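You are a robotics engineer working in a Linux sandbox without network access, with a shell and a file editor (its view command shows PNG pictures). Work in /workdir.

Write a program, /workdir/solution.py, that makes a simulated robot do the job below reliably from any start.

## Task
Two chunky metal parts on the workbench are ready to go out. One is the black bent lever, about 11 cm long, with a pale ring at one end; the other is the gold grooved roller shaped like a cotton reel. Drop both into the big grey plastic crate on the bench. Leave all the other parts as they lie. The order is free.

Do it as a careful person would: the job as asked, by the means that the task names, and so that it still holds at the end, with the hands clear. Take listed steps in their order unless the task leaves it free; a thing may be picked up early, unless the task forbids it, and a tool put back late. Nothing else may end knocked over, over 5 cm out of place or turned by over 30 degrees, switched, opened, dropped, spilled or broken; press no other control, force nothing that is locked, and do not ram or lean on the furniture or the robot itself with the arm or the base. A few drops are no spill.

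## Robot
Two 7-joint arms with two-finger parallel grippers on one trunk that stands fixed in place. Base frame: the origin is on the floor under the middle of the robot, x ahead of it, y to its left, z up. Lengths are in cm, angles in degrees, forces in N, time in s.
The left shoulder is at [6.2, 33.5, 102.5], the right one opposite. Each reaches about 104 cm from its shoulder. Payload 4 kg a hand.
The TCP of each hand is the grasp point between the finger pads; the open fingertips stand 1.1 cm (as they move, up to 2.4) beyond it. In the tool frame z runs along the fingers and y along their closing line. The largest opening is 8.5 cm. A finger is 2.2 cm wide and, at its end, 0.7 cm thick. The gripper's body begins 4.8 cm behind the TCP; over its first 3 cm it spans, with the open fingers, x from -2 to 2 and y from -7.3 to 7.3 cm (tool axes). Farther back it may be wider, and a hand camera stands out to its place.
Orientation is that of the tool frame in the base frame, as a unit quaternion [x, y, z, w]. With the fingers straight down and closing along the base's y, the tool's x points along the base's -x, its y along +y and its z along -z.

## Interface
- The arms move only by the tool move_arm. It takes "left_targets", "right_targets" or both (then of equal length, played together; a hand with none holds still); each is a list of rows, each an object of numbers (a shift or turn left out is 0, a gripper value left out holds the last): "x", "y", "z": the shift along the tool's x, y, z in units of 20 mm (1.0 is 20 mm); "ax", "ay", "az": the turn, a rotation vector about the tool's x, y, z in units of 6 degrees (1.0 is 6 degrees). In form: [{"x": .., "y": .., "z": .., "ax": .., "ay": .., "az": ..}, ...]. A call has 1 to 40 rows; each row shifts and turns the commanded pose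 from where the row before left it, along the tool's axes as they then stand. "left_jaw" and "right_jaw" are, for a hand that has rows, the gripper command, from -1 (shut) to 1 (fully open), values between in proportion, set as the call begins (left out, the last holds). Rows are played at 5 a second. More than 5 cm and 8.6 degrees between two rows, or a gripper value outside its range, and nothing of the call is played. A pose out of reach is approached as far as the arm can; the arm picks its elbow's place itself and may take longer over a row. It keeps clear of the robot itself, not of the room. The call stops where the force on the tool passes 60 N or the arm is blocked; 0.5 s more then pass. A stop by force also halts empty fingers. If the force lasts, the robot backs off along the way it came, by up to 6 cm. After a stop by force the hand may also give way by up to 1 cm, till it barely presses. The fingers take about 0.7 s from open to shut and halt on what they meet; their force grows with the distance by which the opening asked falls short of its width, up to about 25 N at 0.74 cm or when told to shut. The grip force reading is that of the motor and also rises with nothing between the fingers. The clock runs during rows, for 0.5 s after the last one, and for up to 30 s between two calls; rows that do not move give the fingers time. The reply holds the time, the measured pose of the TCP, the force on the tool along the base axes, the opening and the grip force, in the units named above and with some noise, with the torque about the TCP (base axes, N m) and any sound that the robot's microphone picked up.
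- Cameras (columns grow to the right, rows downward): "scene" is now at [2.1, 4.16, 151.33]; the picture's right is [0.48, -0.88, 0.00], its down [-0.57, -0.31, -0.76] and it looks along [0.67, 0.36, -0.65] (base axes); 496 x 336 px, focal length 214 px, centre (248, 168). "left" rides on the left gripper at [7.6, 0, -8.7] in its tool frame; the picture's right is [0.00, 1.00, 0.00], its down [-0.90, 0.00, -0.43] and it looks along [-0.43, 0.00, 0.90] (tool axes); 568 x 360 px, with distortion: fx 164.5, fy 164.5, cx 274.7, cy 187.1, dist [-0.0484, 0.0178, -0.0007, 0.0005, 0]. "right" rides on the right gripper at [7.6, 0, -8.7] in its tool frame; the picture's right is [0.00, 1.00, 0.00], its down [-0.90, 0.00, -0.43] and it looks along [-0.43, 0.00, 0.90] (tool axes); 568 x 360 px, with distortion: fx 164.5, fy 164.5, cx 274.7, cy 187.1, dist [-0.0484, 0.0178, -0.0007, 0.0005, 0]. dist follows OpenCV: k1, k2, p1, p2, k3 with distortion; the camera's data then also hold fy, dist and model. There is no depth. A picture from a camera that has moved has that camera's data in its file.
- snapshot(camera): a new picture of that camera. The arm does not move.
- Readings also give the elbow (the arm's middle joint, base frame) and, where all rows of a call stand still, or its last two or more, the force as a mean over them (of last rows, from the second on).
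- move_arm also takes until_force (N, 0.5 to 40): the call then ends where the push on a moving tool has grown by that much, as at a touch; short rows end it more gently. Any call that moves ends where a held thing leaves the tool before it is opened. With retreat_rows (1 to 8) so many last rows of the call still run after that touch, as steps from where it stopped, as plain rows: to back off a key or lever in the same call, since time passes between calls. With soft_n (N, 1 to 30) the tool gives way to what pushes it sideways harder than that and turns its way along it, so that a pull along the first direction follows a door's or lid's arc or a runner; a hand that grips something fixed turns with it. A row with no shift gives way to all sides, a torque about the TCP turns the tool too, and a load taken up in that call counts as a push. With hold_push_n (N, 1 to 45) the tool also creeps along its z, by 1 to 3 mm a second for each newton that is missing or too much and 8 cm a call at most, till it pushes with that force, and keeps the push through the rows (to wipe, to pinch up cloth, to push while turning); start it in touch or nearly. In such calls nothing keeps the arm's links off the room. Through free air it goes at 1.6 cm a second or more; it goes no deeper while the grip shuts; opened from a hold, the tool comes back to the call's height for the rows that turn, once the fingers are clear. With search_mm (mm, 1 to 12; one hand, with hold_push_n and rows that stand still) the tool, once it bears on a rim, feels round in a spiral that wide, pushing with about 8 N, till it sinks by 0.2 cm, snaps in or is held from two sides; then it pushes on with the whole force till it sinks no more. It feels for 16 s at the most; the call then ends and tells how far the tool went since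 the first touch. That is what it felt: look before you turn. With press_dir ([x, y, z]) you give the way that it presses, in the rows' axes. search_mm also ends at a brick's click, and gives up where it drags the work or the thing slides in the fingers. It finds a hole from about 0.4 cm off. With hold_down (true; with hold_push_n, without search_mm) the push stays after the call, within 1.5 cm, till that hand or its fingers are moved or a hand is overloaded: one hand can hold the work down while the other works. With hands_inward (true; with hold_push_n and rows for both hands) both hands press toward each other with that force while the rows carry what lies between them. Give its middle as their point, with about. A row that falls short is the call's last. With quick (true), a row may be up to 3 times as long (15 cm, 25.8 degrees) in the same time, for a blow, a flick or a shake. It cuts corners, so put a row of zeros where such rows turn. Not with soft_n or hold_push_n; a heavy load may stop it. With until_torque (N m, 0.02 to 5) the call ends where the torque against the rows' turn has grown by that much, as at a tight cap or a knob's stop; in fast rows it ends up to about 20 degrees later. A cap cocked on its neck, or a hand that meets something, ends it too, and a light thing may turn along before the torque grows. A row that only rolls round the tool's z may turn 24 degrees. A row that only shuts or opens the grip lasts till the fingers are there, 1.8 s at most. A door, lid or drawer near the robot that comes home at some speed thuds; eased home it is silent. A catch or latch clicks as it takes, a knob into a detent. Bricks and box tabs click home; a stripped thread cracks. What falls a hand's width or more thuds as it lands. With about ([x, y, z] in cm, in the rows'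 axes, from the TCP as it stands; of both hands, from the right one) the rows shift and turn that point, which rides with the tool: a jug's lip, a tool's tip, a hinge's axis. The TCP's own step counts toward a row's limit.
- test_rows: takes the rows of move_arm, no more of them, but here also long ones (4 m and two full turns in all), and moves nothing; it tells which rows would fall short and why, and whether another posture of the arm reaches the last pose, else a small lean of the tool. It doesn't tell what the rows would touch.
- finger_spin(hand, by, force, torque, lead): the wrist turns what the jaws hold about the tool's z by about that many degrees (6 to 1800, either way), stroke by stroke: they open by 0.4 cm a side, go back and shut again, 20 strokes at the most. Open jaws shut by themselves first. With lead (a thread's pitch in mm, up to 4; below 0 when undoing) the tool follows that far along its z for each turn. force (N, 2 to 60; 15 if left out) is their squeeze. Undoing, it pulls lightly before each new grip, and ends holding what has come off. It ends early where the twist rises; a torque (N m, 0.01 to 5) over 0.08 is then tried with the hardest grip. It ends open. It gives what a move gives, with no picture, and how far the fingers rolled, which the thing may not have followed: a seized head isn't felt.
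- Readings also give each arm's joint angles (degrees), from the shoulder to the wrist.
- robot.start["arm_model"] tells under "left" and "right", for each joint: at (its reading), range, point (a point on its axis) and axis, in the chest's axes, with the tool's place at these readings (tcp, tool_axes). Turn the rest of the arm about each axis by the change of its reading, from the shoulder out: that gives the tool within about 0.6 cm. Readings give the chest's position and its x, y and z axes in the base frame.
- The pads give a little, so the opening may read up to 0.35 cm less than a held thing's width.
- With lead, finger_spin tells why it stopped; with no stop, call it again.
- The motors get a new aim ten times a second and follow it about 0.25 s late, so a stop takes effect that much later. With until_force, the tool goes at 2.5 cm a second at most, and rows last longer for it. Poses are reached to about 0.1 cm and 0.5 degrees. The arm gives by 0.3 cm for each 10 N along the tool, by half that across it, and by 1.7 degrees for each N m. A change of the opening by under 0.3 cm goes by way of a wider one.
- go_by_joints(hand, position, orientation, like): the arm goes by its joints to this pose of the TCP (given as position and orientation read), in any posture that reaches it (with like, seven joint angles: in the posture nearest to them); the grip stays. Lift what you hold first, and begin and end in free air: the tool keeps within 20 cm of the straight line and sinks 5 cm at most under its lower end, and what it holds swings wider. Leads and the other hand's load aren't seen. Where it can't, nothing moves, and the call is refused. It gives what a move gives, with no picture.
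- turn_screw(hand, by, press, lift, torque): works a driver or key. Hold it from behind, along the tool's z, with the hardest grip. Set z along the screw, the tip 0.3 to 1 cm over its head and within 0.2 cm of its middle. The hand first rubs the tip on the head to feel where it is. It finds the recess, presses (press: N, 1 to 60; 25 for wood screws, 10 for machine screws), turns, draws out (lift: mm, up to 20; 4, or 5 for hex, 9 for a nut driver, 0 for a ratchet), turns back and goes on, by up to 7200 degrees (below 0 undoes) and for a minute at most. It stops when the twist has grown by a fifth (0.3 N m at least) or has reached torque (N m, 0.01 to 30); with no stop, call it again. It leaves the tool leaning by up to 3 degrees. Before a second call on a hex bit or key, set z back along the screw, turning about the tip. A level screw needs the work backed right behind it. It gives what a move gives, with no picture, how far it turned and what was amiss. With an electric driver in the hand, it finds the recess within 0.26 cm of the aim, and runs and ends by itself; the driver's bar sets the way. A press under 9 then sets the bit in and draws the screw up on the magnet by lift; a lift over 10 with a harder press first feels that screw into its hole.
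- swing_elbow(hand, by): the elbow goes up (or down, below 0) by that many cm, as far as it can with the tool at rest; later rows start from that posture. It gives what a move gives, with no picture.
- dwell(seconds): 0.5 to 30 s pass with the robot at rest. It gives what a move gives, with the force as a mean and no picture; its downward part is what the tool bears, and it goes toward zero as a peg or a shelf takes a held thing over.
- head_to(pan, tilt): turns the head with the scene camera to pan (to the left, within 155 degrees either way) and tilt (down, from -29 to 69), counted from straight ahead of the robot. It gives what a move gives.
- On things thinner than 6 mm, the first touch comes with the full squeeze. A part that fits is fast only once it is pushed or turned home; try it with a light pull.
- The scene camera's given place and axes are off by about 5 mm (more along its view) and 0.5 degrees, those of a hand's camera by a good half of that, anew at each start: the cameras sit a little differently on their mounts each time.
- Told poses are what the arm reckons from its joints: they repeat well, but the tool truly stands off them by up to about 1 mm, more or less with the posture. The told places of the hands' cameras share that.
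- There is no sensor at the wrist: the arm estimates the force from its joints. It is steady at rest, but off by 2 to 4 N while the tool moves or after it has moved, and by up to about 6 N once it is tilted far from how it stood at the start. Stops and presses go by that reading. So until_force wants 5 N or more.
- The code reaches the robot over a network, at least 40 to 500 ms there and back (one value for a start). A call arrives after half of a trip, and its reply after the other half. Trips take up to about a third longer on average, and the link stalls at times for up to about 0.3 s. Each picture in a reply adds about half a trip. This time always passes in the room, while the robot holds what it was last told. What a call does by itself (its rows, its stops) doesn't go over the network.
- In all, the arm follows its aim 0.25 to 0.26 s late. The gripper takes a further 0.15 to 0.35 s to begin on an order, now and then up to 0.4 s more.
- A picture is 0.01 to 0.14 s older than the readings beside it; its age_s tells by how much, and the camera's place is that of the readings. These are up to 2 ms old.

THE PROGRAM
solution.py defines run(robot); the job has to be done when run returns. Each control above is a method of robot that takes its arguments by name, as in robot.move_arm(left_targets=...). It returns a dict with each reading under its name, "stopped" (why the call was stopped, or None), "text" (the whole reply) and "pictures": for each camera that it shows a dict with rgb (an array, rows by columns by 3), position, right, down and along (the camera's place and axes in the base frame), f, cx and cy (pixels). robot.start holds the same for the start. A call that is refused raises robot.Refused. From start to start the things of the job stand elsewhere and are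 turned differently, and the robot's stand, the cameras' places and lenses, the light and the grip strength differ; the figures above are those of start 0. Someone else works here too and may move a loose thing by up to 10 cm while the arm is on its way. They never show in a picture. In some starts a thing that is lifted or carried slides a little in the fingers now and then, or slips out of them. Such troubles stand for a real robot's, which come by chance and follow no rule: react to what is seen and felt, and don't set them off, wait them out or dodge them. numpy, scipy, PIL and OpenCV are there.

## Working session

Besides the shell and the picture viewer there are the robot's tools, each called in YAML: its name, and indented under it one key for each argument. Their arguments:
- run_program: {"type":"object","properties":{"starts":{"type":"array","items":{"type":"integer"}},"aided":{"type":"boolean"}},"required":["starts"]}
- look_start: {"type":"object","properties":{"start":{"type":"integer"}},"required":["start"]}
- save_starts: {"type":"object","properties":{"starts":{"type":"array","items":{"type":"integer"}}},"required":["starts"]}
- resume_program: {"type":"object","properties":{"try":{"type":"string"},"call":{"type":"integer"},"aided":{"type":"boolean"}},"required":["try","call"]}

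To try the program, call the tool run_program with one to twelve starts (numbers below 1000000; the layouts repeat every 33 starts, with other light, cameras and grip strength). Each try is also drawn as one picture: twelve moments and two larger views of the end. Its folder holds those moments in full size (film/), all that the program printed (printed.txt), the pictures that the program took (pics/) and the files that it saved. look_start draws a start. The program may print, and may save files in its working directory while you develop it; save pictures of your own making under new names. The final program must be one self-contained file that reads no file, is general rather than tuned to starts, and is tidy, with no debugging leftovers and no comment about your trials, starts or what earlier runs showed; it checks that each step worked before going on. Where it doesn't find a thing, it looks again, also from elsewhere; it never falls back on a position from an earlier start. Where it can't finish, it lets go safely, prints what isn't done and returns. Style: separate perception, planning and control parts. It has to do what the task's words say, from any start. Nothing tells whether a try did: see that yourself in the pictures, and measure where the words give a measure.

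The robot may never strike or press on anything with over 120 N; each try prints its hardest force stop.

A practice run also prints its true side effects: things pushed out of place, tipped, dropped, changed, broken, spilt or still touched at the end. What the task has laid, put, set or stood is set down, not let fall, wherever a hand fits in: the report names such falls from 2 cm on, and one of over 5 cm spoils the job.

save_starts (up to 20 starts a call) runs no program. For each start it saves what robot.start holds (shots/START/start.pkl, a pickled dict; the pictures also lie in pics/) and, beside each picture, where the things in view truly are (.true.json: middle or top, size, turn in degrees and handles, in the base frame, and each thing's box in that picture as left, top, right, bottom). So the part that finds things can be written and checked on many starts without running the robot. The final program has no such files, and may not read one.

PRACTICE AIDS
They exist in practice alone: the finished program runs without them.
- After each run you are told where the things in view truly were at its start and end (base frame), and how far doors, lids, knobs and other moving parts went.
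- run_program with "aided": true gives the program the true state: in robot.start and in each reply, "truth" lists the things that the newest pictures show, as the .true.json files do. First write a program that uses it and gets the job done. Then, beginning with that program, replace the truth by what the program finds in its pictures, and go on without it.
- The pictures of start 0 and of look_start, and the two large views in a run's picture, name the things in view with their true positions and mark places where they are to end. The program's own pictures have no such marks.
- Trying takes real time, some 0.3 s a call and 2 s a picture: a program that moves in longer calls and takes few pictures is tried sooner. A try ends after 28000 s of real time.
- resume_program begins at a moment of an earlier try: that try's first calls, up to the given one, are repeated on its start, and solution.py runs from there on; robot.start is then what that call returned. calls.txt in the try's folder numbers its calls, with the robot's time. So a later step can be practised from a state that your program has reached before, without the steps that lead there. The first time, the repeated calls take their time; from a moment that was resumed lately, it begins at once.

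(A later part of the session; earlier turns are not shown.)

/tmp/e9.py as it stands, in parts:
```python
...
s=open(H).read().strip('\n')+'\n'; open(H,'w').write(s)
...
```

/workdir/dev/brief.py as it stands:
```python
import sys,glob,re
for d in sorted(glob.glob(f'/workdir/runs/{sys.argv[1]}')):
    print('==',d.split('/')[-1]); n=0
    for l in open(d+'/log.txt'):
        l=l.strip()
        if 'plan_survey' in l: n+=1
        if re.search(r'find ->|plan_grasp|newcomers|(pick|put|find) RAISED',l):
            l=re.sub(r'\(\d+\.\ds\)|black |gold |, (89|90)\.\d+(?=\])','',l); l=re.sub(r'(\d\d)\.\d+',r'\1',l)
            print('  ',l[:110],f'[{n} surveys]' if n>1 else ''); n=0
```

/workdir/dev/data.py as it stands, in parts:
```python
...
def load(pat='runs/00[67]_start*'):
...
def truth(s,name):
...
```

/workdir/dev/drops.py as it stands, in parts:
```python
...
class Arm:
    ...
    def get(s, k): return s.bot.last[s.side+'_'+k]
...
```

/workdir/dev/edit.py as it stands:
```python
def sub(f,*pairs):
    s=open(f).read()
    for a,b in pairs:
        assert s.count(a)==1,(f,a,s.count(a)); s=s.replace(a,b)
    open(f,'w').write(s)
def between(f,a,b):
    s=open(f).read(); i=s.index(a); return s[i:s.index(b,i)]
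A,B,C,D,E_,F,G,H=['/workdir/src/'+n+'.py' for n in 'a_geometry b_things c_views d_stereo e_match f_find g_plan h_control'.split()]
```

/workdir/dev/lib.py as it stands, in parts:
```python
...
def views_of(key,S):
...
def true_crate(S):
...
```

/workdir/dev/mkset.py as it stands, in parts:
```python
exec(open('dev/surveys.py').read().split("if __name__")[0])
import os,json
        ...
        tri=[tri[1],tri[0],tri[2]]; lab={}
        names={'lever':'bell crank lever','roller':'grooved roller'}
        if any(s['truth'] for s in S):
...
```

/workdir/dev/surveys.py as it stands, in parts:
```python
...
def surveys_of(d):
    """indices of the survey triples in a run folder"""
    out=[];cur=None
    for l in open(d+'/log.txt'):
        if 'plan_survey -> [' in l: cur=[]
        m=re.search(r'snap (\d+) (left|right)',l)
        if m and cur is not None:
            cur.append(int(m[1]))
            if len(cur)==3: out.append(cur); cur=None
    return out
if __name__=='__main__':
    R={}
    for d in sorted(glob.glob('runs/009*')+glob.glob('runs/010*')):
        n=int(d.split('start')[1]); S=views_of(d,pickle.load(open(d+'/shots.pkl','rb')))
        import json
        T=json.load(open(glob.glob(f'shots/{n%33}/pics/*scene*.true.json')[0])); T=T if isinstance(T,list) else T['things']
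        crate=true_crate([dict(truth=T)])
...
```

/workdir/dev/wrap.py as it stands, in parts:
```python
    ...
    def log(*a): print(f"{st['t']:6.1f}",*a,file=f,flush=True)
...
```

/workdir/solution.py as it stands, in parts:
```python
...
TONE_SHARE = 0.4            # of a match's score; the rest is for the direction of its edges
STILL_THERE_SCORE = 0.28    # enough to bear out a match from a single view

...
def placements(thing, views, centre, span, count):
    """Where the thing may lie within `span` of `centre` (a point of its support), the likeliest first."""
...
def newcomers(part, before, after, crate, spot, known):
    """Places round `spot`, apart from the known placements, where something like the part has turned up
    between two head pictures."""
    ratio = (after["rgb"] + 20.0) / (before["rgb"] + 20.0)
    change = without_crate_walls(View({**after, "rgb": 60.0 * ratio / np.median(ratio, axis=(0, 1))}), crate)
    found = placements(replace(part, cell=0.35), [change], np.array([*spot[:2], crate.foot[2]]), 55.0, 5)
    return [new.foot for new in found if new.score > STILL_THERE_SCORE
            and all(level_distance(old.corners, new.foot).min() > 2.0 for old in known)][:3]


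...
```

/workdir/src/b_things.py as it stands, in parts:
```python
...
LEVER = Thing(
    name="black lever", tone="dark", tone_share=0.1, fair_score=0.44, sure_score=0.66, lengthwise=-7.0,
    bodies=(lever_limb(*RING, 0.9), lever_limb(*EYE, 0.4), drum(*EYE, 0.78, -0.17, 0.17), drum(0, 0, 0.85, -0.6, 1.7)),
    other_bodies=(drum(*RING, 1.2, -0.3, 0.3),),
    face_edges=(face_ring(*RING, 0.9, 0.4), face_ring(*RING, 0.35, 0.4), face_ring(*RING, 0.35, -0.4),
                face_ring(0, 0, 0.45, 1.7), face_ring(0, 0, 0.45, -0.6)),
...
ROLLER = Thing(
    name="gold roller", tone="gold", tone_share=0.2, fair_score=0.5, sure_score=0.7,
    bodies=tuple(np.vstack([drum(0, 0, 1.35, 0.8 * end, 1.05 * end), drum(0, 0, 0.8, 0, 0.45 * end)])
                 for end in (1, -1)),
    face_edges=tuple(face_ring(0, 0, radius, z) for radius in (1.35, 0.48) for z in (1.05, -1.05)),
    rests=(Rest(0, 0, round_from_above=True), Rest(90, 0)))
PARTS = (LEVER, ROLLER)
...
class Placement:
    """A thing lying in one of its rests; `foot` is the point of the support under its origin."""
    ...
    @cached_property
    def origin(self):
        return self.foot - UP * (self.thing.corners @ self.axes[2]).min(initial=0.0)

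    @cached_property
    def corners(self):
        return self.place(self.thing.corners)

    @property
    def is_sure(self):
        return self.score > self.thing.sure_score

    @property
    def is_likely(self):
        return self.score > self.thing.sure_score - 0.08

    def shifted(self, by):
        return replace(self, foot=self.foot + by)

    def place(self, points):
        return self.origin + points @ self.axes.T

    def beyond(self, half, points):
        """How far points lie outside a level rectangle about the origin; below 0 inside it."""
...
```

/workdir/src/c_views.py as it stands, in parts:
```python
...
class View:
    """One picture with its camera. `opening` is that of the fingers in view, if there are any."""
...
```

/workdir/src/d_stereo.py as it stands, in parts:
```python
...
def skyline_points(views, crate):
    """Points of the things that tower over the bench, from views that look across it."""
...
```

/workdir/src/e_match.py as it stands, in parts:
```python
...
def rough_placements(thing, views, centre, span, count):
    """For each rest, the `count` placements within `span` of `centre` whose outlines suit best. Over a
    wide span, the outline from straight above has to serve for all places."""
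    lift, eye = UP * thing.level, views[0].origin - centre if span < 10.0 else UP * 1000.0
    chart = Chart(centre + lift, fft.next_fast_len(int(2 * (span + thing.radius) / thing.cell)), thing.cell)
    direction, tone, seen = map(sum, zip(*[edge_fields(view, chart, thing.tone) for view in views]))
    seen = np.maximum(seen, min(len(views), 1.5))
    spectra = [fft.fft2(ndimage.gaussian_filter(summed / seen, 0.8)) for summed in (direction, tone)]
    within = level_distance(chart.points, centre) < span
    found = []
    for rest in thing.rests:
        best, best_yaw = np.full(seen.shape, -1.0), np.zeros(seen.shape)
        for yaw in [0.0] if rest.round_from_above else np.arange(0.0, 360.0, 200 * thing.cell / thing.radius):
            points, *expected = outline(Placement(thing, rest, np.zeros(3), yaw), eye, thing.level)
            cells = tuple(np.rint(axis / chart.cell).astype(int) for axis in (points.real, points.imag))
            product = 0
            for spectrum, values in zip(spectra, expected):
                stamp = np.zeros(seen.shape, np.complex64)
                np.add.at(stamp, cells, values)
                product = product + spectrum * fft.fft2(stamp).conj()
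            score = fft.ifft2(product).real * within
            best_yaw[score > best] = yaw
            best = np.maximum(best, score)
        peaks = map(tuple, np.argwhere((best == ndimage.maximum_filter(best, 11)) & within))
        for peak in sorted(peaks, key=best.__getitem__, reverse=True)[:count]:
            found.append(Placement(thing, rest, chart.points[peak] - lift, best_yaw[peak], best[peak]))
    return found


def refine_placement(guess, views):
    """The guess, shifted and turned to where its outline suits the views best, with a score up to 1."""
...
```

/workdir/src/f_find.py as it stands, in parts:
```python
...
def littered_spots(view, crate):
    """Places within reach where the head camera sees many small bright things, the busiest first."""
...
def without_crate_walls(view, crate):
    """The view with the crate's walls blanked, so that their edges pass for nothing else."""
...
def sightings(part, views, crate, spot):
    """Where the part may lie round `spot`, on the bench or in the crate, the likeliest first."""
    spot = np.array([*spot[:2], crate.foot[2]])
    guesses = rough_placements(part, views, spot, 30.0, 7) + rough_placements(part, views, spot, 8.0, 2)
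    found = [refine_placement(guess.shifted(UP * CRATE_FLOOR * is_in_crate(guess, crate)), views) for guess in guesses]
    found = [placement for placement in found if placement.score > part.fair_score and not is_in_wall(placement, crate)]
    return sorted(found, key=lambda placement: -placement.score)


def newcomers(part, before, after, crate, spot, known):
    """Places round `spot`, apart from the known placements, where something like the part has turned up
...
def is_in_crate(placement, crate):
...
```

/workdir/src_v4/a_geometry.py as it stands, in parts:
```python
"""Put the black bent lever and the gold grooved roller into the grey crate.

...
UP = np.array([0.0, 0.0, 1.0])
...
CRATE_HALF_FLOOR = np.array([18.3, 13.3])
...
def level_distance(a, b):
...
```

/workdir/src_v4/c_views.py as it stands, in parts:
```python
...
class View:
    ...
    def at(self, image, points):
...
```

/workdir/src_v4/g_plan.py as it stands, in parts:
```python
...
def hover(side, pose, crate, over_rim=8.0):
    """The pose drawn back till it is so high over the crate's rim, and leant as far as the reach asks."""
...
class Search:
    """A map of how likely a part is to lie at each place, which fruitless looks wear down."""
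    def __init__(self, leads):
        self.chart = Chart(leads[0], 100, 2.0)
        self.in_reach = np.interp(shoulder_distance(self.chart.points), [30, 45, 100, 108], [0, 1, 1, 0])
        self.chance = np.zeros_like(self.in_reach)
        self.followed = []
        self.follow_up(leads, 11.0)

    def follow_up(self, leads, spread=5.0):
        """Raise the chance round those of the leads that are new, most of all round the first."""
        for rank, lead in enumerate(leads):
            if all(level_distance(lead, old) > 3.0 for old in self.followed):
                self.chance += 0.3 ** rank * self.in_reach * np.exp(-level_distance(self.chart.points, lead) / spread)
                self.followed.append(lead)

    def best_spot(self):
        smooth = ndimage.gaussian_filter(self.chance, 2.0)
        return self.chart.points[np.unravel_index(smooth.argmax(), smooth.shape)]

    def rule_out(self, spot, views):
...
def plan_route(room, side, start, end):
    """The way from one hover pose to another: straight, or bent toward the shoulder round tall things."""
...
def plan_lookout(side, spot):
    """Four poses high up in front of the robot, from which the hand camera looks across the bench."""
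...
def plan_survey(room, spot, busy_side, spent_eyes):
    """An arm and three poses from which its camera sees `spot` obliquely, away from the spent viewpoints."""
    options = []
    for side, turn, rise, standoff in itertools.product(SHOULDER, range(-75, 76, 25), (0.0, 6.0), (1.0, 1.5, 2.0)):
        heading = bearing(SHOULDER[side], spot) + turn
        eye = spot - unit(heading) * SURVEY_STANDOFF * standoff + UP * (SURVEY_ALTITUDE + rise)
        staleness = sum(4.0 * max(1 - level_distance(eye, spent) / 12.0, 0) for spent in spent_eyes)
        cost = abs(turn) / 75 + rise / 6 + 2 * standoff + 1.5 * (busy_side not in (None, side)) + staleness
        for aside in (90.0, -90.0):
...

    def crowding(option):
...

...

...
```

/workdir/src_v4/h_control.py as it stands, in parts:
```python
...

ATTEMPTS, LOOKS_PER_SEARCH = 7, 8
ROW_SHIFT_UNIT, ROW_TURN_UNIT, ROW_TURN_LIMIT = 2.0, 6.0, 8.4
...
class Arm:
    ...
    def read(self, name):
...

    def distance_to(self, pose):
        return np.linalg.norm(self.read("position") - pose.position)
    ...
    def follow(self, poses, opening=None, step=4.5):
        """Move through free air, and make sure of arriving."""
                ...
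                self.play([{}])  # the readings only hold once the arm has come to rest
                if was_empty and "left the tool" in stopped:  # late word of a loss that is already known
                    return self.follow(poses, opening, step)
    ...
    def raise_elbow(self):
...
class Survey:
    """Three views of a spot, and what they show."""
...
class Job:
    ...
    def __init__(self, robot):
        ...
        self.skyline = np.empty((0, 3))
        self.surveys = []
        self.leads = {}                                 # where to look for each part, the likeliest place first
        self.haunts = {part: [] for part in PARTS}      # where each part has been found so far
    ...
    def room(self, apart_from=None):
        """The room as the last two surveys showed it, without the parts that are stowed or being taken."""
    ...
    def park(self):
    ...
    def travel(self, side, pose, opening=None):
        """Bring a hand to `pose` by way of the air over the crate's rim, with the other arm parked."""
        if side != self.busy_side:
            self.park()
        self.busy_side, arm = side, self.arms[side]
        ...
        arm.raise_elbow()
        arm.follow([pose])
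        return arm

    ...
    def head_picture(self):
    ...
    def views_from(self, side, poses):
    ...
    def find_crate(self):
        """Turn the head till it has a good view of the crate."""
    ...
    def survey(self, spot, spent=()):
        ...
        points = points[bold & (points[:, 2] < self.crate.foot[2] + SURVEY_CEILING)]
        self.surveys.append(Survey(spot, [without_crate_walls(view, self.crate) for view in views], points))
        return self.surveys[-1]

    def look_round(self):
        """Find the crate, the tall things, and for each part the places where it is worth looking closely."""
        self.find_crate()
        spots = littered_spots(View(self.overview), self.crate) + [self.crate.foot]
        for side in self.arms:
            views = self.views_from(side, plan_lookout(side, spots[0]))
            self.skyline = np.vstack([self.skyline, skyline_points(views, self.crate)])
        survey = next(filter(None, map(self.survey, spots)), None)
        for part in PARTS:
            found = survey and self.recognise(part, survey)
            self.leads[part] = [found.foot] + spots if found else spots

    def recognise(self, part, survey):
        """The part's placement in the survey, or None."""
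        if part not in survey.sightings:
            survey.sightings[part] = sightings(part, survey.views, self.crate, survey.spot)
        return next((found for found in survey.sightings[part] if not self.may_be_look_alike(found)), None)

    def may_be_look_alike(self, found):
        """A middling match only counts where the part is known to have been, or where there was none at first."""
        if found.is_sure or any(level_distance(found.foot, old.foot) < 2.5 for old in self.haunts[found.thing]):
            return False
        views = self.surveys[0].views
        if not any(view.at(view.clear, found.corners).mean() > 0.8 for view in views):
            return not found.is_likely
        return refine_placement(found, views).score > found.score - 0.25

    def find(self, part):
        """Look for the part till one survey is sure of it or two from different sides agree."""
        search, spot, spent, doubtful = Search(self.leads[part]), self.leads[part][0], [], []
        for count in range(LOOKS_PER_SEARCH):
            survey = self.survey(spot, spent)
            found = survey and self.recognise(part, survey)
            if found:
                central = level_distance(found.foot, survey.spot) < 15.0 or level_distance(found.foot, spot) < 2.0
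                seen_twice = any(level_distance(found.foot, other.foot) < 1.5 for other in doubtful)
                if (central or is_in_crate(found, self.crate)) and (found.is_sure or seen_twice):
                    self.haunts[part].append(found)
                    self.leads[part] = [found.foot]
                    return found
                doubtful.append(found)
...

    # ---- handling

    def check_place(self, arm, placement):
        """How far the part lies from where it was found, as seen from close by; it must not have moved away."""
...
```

```bash
cd /workdir && python - <<'E'
exec(open('dev/edit.py').read())
sub(B,('fair_score=0.44, sure_score=0.66','fair_score=0.43, sure_score=0.62'))
sub(E_,('views[0].origin - centre if span < 10.0 else UP * 1000.0','views[0].origin - centre if span < 20.0 else UP * 1000.0'))
sub(F,('rough_placements(part, views, spot, 8.0, 2)','rough_placements(part, views, spot, 14.0, 4)'))
sub(G,('level_distance(eye, spent) / 12.0','level_distance(eye, spent) / 16.0'))
sub(H,('ATTEMPTS, LOOKS_PER_SEARCH = 7, 8','ATTEMPTS, LOOKS_PER_SEARCH = 7, 10'),
('''    def distance_to(self, pose):''','''    @property
    def is_wound_up(self):
        """Whether the shoulder has spun round on the way, so that its first joint nears its stop."""
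        return abs(self.read("joint angles")[0]) > 115.0

    def distance_to(self, pose):'''),
(between(H,'        if side != self.busy_side:\n','        arm.follow([pose])\n        return arm'),'''        arm = self.arms[side]
        for _ in range(2):
            if side != self.busy_side or (arm.is_wound_up and not arm.is_holding):
                self.park()
            self.busy_side = side
            arm.follow([hover(side, arm.pose, self.crate)])
            arm.follow(plan_route(self.room(), side, arm.pose, hover(side, pose, self.crate)), opening)
            arm.raise_elbow()
            if not arm.is_wound_up:
                break
'''),
('''        self.surveys = []
''','''        self.first_views = []                           # close views from before anything was touched
        self.surveys = []                               # the last few
'''),
('''        self.surveys.append(Survey(spot, [without_crate_walls(view, self.crate) for view in views], points))
''','''        views = [without_crate_walls(view, self.crate) for view in views]
        self.surveys = self.surveys[-2:] + [Survey(spot, views, points)]
'''),
(between(H,'    def look_round(self):','    # ---- handling'),'''    def look_round(self):
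        """Find the crate, the tall things, and for each part the places where it is worth looking closely."""
        self.find_crate()
        spots, seen = littered_spots(View(self.overview), self.crate) + [self.crate.foot], []
        for spot in spots[:3]:
            for side in self.arms:
                views = self.views_from(side, plan_lookout(side, spot))
                self.skyline = np.vstack([self.skyline, skyline_points(views, self.crate)])
            survey = self.survey(spot)
            if survey:
                self.first_views += survey.views
                seen = [found for part in PARTS for found in self.sightings(part, survey) if found.is_likely]
            if seen:
                break
        for part in PARTS:
            own_first = sorted(seen, key=lambda found: found.thing is not part)
            self.leads[part] = [found.foot for found in own_first[:1]] + spots

    def sightings(self, part, survey):
        if part not in survey.sightings:
            survey.sightings[part] = sightings(part, survey.views, self.crate, survey.spot)
        return survey.sightings[part]

    def is_credible(self, found, expected):
        """A middling match only counts at an expected place, or where there was none like it at first."""
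        if found.is_likely or is_in_crate(found, self.crate):
            return found.is_likely
        if any(level_distance(found.foot, place) < 2.5 for place in expected):
            return True
        views = [view for view in self.first_views if view.at(view.clear, found.corners).mean() > 0.8]
        return bool(views) and refine_placement(found, views).score < found.score - 0.25

    def find(self, part):
        """Look for the part till one survey is sure of it or two from different sides agree."""
        search, agenda, spent, doubtful = Search(self.leads[part]), self.leads[part][:1], [], []
        expected = [old.foot for old in self.haunts[part]]
        for count in range(LOOKS_PER_SEARCH):
            spot = agenda.pop() if agenda else search.best_spot()
            survey = self.survey(spot, spent)
            search.rule_out(spot, survey.views if survey else [])
            spent += [survey] if survey else []
            seen = self.sightings(part, survey) if survey else []
            if count == 0 and not (seen and seen[0].is_likely):
                self.park()
                changes = newcomers(part, self.overview, self.head_picture(), self.crate, spot,
                                    sum(self.haunts.values(), []))
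                search.follow_up(changes)
                expected += changes
            found = next((each for each in seen if self.is_credible(each, expected)), None)
            if found:
                central = level_distance(found.foot, survey.spot) < 15.0 or is_in_crate(found, self.crate)
                seen_before = any(level_distance(found.foot, other.foot) < 1.5 for other in doubtful)
                if central and (found.is_sure or seen_before):
                    self.haunts[part].append(found)
                    self.leads[part] = [found.foot]
                    return found
                agenda += [] if seen_before else [found.foot] * 3
                doubtful.append(found)
        return None

'''))
sub(G,(between(G,'        self.followed = []','    def best_spot'),'''        self.follow_up(leads, 11.0)

    def follow_up(self, leads, spread=5.0):
        """Raise the chance round the leads, most of all round the first."""
        for rank, lead in enumerate(leads):
            self.chance += 0.3 ** rank * self.in_reach * np.exp(-level_distance(self.chart.points, lead) / spread)

'''))
E
cat > dev/closecheck.py <<'E'
exec(open('dev/surveys.py').read().split("if __name__")[0])
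import os
np.set_printoptions(precision=2,suppress=True,linewidth=160)
R={}
for d in sorted(glob.glob('runs/01[02349]*')):
    if not os.path.exists(d+'/shots.pkl'): continue
    S=views_of(d,pickle.load(open(d+'/shots.pkl','rb'))); L=open(d+'/log.txt').read().split('\n')
    for i,l in enumerate(L):
        m=re.search(r'find -> <\w+ (\w+) (\[.*?\]) yaw (\S+) r(\S+) s',l)
        if m:
            part=LEVER if m[1]=='lever' else ROLLER; p=Placement(part,min(part.rests,key=lambda r:abs(r.roll-int(m[4]))),np.array(eval(m[2])),float(m[3])); n=0
        m=re.search(r'snap (\d+)',l)
        if m: j=int(m[1])
        if 'check_place' in l:
            rest=next(x for x in L[i:] if ' pick ' in x); there='RAISED' not in rest or 'slipped' in rest or 'left the tool' in rest
            sc=[refine_placement(replace(p,thing=replace(part,tone_share=ts)),[S[j]['view']]) for ts in (part.tone_share,.4)]
            R.setdefault((part.name,n,there,'RAISED' in l),[]).append([s.score for s in sc]+[level_distance(s.foot,p.foot) for s in sc])
            if there and sc[0].score<.24: print(d,j,n,part.name,p.rest.roll,np.array(R[part.name,n,there,False][-1]))
            if 'RAISED' not in l: p=p.shifted(np.array(eval(re.search(r'-> (\[.*?\])',l)[1])))
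            n+=1
for k in sorted(R):
    a=np.array(R[k]); print(k,len(a),*[np.percentile(a[:,c],[0,5,50,95,100]) for c in range(4)])
E
python dev/closecheck.py
```

```text
runs/014_start8 38 0 black lever -15 [0.23 0.23 0.27 0.36]
runs/014_start8 39 1 black lever -15 [0.16 0.13 0.78 0.17]
('black lever', 0, False, False) 10 [0.28 0.36 0.6  0.71 0.73] [0.37 0.39 0.63 0.74 0.76] [0.03 0.04 0.18 0.4  0.47] [0.06 0.06 0.17 0.41 0.49]
('black lever', 0, False, True) 4 [0.18 0.18 0.23 0.47 0.51] [0.23 0.23 0.26 0.31 0.32] [0.11 0.13 0.46 0.9  0.94] [0.28 0.29 0.5  0.89 0.93]
('black lever', 0, True, False) 72 [0.23 0.46 0.66 0.8  0.86] [0.22 0.4  0.67 0.84 0.89] [0.04 0.06 0.16 0.35 0.46] [0.04 0.06 0.16 0.35 0.46]
('black lever', 1, False, False) 7 [0.45 0.46 0.55 0.59 0.59] [0.32 0.36 0.47 0.57 0.6 ] [0.07 0.08 0.16 0.43 0.51] [0.11 0.11 0.13 0.51 0.61]
('black lever', 1, True, False) 72 [0.16 0.43 0.53 0.64 0.76] [0.13 0.32 0.43 0.64 0.77] [0.   0.02 0.12 0.25 0.85] [0.   0.04 0.16 0.35 0.38]
('gold roller', 0, False, False) 9 [0.69 0.71 0.82 0.94 0.94] [0.69 0.69 0.84 0.95 0.95] [0.04 0.05 0.12 0.27 0.28] [0.04 0.05 0.16 0.24 0.25]
('gold roller', 0, False, True) 4 [-0.    0.02  0.13  0.15  0.15] [0.03 0.04 0.1  0.11 0.11] [0.86 0.88 1.07 1.19 1.2 ] [0.63 0.66 1.01 1.17 1.17]
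('gold roller', 0, True, False) 60 [0.38 0.55 0.9  0.94 0.95] [0.43 0.52 0.91 0.95 0.96] [0.   0.04 0.12 0.25 0.47] [0.   0.04 0.12 0.25 0.47]
('gold roller', 1, False, False) 3 [0.1  0.17 0.81 0.86 0.86] [0.08 0.15 0.81 0.81 0.81] [0.06 0.06 0.09 0.89 0.98] [0.04 0.05 0.17 0.9  0.98]
('gold roller', 1, False, True) 4 [0.02 0.02 0.11 0.29 0.31] [0.01 0.02 0.09 0.21 0.23] [0.06 0.06 0.36 0.88 0.92] [0.08 0.16 0.7  0.88 0.9 ]
('gold roller', 1, True, False) 60 [0.36 0.61 0.89 0.94 0.94] [0.4  0.54 0.89 0.94 0.95] [0.   0.04 0.06 0.16 0.53] [0.   0.04 0.06 0.15 0.5 ]
```

```bash
cd /workdir && cat > dev/newc.py <<'E'
exec(open('dev/surveys.py').read().split("if __name__")[0])
import os,json
R={}
for d in sorted(glob.glob('runs/01[3-9]*')):
    if not os.path.exists(d+'/shots.pkl') or 'newcomers' not in open(d+'/log.txt').read(): continue
    S=pickle.load(open(d+'/shots.pkl','rb')); L=open(d+'/log.txt').read().split('\n'); n=int(d.split('start')[1])
    T=json.load(open(glob.glob(f'shots/{n%33}/pics/*scene*.true.json')[0])); T=T if isinstance(T,list) else T['things']; crate=true_crate([dict(truth=T)])
    for i,l in enumerate(L):
        m=re.search(r'snap (\d+)',l)
        if m: j=int(m[1])
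        if 'littered' in l: j0=j
        if 'newcomers' in l:
            part=LEVER if 'lever' in L[i-1] else ROLLER
            t=truth(S[j],'bell crank' if part is LEVER else 'grooved roller'); c=t['centre'] if t else {171:[50.6,2.7,91],179:[58,8.5,91]}.get(n)
            if not c or c[2]<80 or crate.beyond(CRATE_HALF_FLOOR,np.array(c))<0: continue
            out=[]
            for ts in (.1,.25,.4):
                N=newcomers(replace(part,tone_share=ts),S[j0]['pic'],S[j]['pic'],crate,crate.foot+[3,-12,0],[]); out.append([round(float(level_distance(p,c))) for p in N])
            print(d[5:],j,part.name,c,out)
E
python dev/newc.py
```

```text
014_start3 21 black lever [57.1, 3.6, 91.1] [[19, 22, 18], [22, 22, 18], [17, 23, 46]]
014_start3 51 gold roller [94.8, -14.5, 91.4] [[3, 21, 25], [3, 4, 24], [3, 4, 24]]
014_start3 64 black lever [57.1, 3.6, 91.1] [[19, 22, 21], [21, 21, 21], [21, 21, 21]]
014_start7 44 black lever [74.1, -1.2, 91.7] [[4, 3, 3], [3, 70, 3], [3, 70, 71]]
015_start3 16 black lever [57.1, 3.6, 91.1] [[48], [], [53, 52, 61]]
015_start3 50 black lever [57.1, 3.6, 91.1] [[20, 21, 20], [20, 20, 20], [20, 20, 21]]
016_start3 16 black lever [57.1, 3.6, 91.1] [[42], [], [56, 60, 47]]
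016_start3 53 black lever [57.1, 3.6, 91.1] [[58, 58], [58, 58, 57], [58, 58, 58]]
017_start3 16 black lever [57.1, 3.6, 91.1] [[53, 24, 42], [60], [56, 60, 61]]
018_start3 16 black lever [57.1, 3.6, 91.1] [[42], [], [56, 60, 47]]
019_start171 21 black lever [50.6, 2.7, 91] [[1, 23, 24], [1, 2, 27], [1, 4, 2]]
019_start171 52 black lever [50.6, 2.7, 91] [[1, 23, 14], [1, 13, 2], [1, 13, 14]]
019_start179 49 black lever [58, 8.5, 91] [[21, 18, 19], [6, 7, 57], [6, 5, 24]]
```

```bash
cd /workdir && python - <<'E'
exec(open('dev/edit.py').read())
sub(C,('STILL_THERE_SCORE = 0.28 ','STILL_THERE_SCORE = 0.3  '))
sub(F,('''    found = placements(replace(part, cell=0.35), [change], np.array([*spot[:2], crate.foot[2]]), 55.0, 5)
''','''    from_afar = replace(part, cell=0.35, tone_share=0.35)
    found = placements(from_afar, [change], np.array([*spot[:2], crate.foot[2]]), 55.0, 5)
'''))
E
cat src/*.py dev/wrap.py > solution.py; python -c "import solution"
```

```text
(no output)
```

run_program:
  starts: [171,172,179,177]
  aided: true

```text
start 171: the program ran to its end; ended at 328 s after 182 calls; force stops 0; side effects: none; picture: runs/021_start171/film.png
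truly, at the start (base frame, cm): bell crank lever middle [72.1, -7.1, 91.1], turned -90.0 degrees; spares box top [49.0, 24.0, 90.4], turned -90.0 degrees; grooved roller middle [63.2, -27.8, 91.0], turned 146.0 degrees; grey tote middle [49.0, 24.0, 99.0], turned -90.0 degrees
truly, at the end (base frame, cm): bell crank lever middle [48.6, 19.3, 91.5], turned -38.0 degrees; spares box top [49.0, 24.0, 90.4], turned -90.0 degrees; grooved roller middle [52.1, 31.4, 91.4], turned -58.0 degrees; vice jaw middle [36.9, 71.0, 95.3], slid to 0.0 (shut -3.0, open 4.6); vice tommy bar middle [29.0, 70.0, 94.0], slid to 0.0 (shut -6.6, open 4.6); steel mounting plate middle [45.0, 51.0, 90.4], turned -90.0 degrees
truly, parts that move: vice jaw slides from -30 (shut) to 46 (open) mm: 0 at the start, 0 to 0 on the way, 0 at the end; vice tommy bar slides from -66 (shut) to 46 (open) mm: 0 at the start, 0 to 0 on the way, 0 at the end; vice screw turns from -2700 (shut) to 4140 (open) degrees: 0 at the start, 0 to 0 on the way, 0 at the end; press ram slides from 0 (shut) to 68 (open) mm: -0 at the start, -0 to -0 on the way, -0 at the end; press lever turns from 0 (shut) to 150 (open) degrees: -0 at the start, -0 to -0 on the way, -0 at the end; blue coil spring end slides from 0 (shut) to 34 (open) mm: -0 at the start, -0 to -0 on the way, -0 at the end; gold coil spring end slides from 0 (shut) to 39 (open) mm: -0 at the start, -0 to -0 on the way, -0 at the end; tester power button slides from 0 (shut) to 3 (open) mm: -0 at the start, -0 to -0 on the way, -0 at the end
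The black lever: it slipped as it was lifted. Looking again.
The gold roller: stopped in row 8 (right hand): the held thing left the tool; the commanded pose is now the measured one. Looking again.
The gold roller: it slipped as it was lifted. Looking again.
The black lever is in the crate.
The gold roller is in the crate.

start 172: the program ran to its end; ended at 375 s after 198 calls; force stops 0; side effects: none; picture: runs/021_start172/film.png
truly, at the start (base frame, cm): bell crank lever middle [77.1, 2.9, 91.1], turned -90.0 degrees; spares box top [54.0, 34.0, 90.4], turned -90.0 degrees; grooved roller middle [72.3, 9.8, 91.0], turned -80.0 degrees; grey tote middle [54.0, 34.0, 99.0], turned -90.0 degrees; blue coil spring end middle [74.0, -32.5, 95.1], slid to -0.0 (shut 0.0, open 3.4); blue coil spring middle [74.0, -32.5, 91.7], turned -90.0 degrees
truly, at the end (base frame, cm): bell crank lever middle [56.4, 29.9, 91.5], turned -49.0 degrees; spares box top [54.0, 34.0, 90.4], turned -90.0 degrees; grooved roller middle [53.9, 39.0, 91.4], turned -60.0 degrees; vice tommy bar middle [34.0, 80.0, 94.0], slid to 0.0 (shut -6.6, open 4.6); vice screw middle [34.3, 81.0, 94.0], turned to 0.0 degrees (shut -2700.0, open 4140.0); vice jaw middle [41.9, 81.0, 95.3], slid to 0.0 (shut -3.0, open 4.6); steel mounting plate middle [50.0, 61.0, 90.4], turned -90.0 degrees
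truly, parts that move: blue coil spring end slides from 0 (shut) to 34 (open) mm: -0 at the start, -0 to -0 on the way, -0 at the end; vice tommy bar slides from -66 (shut) to 46 (open) mm: 0 at the start, 0 to 0 on the way, 0 at the end; vice screw turns from -2700 (shut) to 4140 (open) degrees: 0 at the start, 0 to 0 on the way, 0 at the end; vice jaw slides from -30 (shut) to 46 (open) mm: 0 at the start, 0 to 0 on the way, 0 at the end; tester power button slides from 0 (shut) to 3 (open) mm: -0 at the start, -0 to -0 on the way, -0 at the end; press lever turns from 0 (shut) to 150 (open) degrees: -0 at the start, -0 to -0 on the way, -0 at the end; press ram slides from 0 (shut) to 68 (open) mm: -0 at the start, -0 to -0 on the way, -0 at the end; silver coil spring end slides from 0 (shut) to 36 (open) mm: -0 at the start, -0 to -0 on the way, -0 at the end
The gold roller: it is no longer where it was. Looking again.
The black lever is in the crate.
The gold roller is in the crate.

start 179: the program ran to its end; ended at 198 s after 115 calls; force stops 0; side effects: none; picture: runs/021_start179/film.png
truly, at the start (base frame, cm): bell crank lever middle [77.1, -2.1, 91.1], turned -90.0 degrees; spares box top [54.0, 29.0, 90.4], turned -90.0 degrees; grooved roller middle [66.0, -7.8, 91.0], turned 140.0 degrees; grey tote middle [54.0, 29.0, 99.0], turned -90.0 degrees
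truly, at the end (base frame, cm): bell crank lever middle [53.5, 26.8, 91.5], turned -38.0 degrees; grooved roller middle [56.8, 39.1, 91.4], turned 171.0 degrees; vice tommy bar middle [34.0, 75.0, 94.0], slid to 0.0 (shut -6.6, open 4.6); vice screw middle [34.3, 76.0, 94.0], turned to 0.0 degrees (shut -2700.0, open 4140.0); vice jaw middle [41.9, 76.0, 95.3], slid to 0.0 (shut -3.0, open 4.6); steel mounting plate middle [50.0, 56.0, 90.4], turned -90.0 degrees
truly, parts that move: vice tommy bar slides from -66 (shut) to 46 (open) mm: 0 at the start, 0 to 0 on the way, 0 at the end; vice screw turns from -2700 (shut) to 4140 (open) degrees: 0 at the start, 0 to 0 on the way, 0 at the end; vice jaw slides from -30 (shut) to 46 (open) mm: 0 at the start, 0 to 0 on the way, 0 at the end; press ram slides from 0 (shut) to 68 (open) mm: -0 at the start, -0 to -0 on the way, -0 at the end; press lever turns from 0 (shut) to 150 (open) degrees: -0 at the start, -0 to -0 on the way, -0 at the end; blue coil spring end slides from 0 (shut) to 34 (open) mm: -0 at the start, -0 to -0 on the way, -0 at the end; gold coil spring end slides from 0 (shut) to 39 (open) mm: -0 at the start, -0 to -0 on the way, -0 at the end
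The gold roller: it is no longer where it was. Looking again.
The black lever is in the crate.
The gold roller is in the crate.

start 177: the program ran to its end; ended at 248 s after 148 calls; force stops 0; side effects: none; picture: runs/021_start177/film.png
truly, at the start (base frame, cm): bell crank lever middle [77.1, -2.1, 91.1], turned -90.0 degrees; spares box top [54.0, 29.0, 90.4], turned -90.0 degrees; grooved roller middle [80.8, 7.8, 91.0], turned 106.0 degrees; grey tote middle [54.0, 29.0, 99.0], turned -90.0 degrees; blue coil spring end middle [74.0, -37.5, 95.1], slid to -0.0 (shut 0.0, open 3.4); blue coil spring middle [74.0, -37.5, 91.7], turned -90.0 degrees
truly, at the end (base frame, cm): bell crank lever middle [55.9, 26.6, 91.5], turned -32.0 degrees; grooved roller middle [54.0, 36.3, 91.4], turned -145.0 degrees; vice tommy bar middle [34.0, 75.0, 94.0], slid to 0.0 (shut -6.6, open 4.6); vice screw middle [34.3, 76.0, 94.0], turned to 0.0 degrees (shut -2700.0, open 4140.0); vice jaw middle [41.9, 76.0, 95.3], slid to 0.0 (shut -3.0, open 4.6); steel mounting plate middle [50.0, 56.0, 90.4], turned -90.0 degrees
truly, parts that move: blue coil spring end slides from 0 (shut) to 34 (open) mm: -0 at the start, -0 to -0 on the way, -0 at the end; vice tommy bar slides from -66 (shut) to 46 (open) mm: 0 at the start, 0 to 0 on the way, 0 at the end; vice screw turns from -2700 (shut) to 4140 (open) degrees: 0 at the start, 0 to 0 on the way, 0 at the end; vice jaw slides from -30 (shut) to 46 (open) mm: 0 at the start, 0 to 0 on the way, 0 at the end; press ram slides from 0 (shut) to 68 (open) mm: -0 at the start, -0 to -0 on the way, -0 at the end; press lever turns from 0 (shut) to 150 (open) degrees: -0 at the start, -0 to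 -0 on the way, -0 at the end; gold coil spring end slides from 0 (shut) to 39 (open) mm: -0 at the start, -0 to -0 on the way, -0 at the end; silver coil spring end slides from 0 (shut) to 36 (open) mm: -0 at the start, -0 to -0 on the way, -0 at the end
The gold roller: it slipped as it was lifted. Looking again.
The gold roller: stopped in row 8 (right hand): the held thing left the tool; the commanded pose is now the measured one. Looking again.
The black lever is in the crate.
The gold roller is in the crate.
```

```bash
cd /workdir; python dev/brief.py '021*'
```

```text
== 021_start171
   68 find -> <lever [71, -8.1] yaw 2 r-15 s0.80>  
   68 plan_grasp -> <right <[71, -7.9, 92] h-5 l15> w2.67>  
   90 pick RAISED it slipped as it was lifted 
   102 find -> <lever [69, -7.54] yaw 18 r-15 s0.80>  
   102 plan_grasp -> <right <[69, -7.5, 92] h11 l12> w2.67>  
   152 find -> <lever [49, 18] yaw 54 r-15 s0.86>  
   166 find -> <roller [63, -27] yaw 0 r0 s0.86>  
   166 plan_grasp -> <right <[63, -27, 92] h10 l9> w2.69>  
   189 put RAISED stopped in row 8 (right hand): the held thing left the tool; the commanded pose is now the meas 
   211 find -> <roller [60, -21] yaw 0 r0 s0.81>  [2 surveys]
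   211 plan_grasp -> <right <[60, -21, 92] h10 l9> w2.69>  
   230 pick RAISED it slipped as it was lifted 
   243 find -> <roller [60, -21] yaw 0 r0 s0.79>  
   243 plan_grasp -> <right <[60, -21, 92] h10 l9> w2.69>  
   304 find -> <roller [52, 31] yaw 0 r0 s0.86>  
   304 find -> <roller [52, 31] yaw 0 r0 s0.86>  
   314 find -> <lever [48, 18] yaw 54 r-15 s0.86>  
== 021_start172
   138 find -> <lever [76, 1.94] yaw 1 r-15 s0.84>  [2 surveys]
   138 plan_grasp -> <right <[76, 2.1, 92] h-5 l24> w2.67>  
   192 find -> <lever [56, 28] yaw 42 r-15 s0.89>  
   224 find -> <roller [72, 9.88] yaw 0 r0 s0.84>  [2 surveys]
   224 plan_grasp -> <right <[71, 9.2, 92] h60 l30> w2.70>  
   232 pick RAISED it is no longer where it was 
   256 find -> <roller [72, 9.89] yaw 0 r0 s0.81>  [2 surveys]
   256 plan_grasp -> <right <[72, 9.2, 92] h60 l30> w2.70>  
   359 find -> <roller [53, 39] yaw 0 r0 s0.85>  [4 surveys]
   359 find -> <roller [53, 39] yaw 0 r0 s0.85>  
   359 find -> <lever [56, 29] yaw 42 r-15 s0.90>  
== 021_start177
   61 find -> <lever [76, -3.15] yaw 1 r-15 s0.84>  
   61 plan_grasp -> <right <[76, -3.0, 92] h-5 l18> w2.67>  
   103 find -> <lever [56, 25] yaw 58 r-15 s0.86>  
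   116 find -> <roller [80, 7.61] yaw 0 r0 s0.87>  
   116 plan_grasp -> <right <[80, 7.1, 92] h40 l30> w2.69>  
   135 pick RAISED it slipped as it was lifted 
   145 find -> <roller [75, 11] yaw 0 r0 s0.86>  
   145 plan_grasp -> <right <[75, 10, 92] h80 l63> w2.69>  
   171 put RAISED stopped in row 8 (right hand): the held thing left the tool; the commanded pose is now the meas 
   180 find -> <roller [73, -2.57] yaw 0 r0 s0.89>  
   180 plan_grasp -> <right <[72, -2.8, 92] h40 l12> w2.69>  
   235 find -> <roller [54, 36] yaw 0 r0 s0.90>  
   235 find -> <roller [54, 36] yaw 0 r0 s0.90>  
   235 find -> <lever [56, 25] yaw 59 r-15 s0.90>  
== 021_start179
   62 find -> <lever [76, -2.91] yaw 1 r-15 s0.82>  
   62 plan_grasp -> <right <[76, -2.7, 92] h-6 l18> w2.67>  
   109 find -> <lever [53, 26] yaw 53 r-15 s0.88>  
   124 find -> <roller [65, -7.74] yaw 0 r0 s0.86>  
   124 plan_grasp -> <right <[65, -7.8, 92] h20 l9> w2.69>  
   131 pick RAISED it is no longer where it was 
   140 find -> <roller [65, -0.55] yaw 0 r0 s0.91>  
   140 plan_grasp -> <right <[65, -0.7, 92] h30 l9> w2.70>  
   180 find -> <roller [56, 39] yaw 0 r0 s0.91>  
   180 find -> <roller [56, 39] yaw 0 r0 s0.91>  
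   180 find -> <lever [53, 26] yaw 52 r-15 s0.91>  
```

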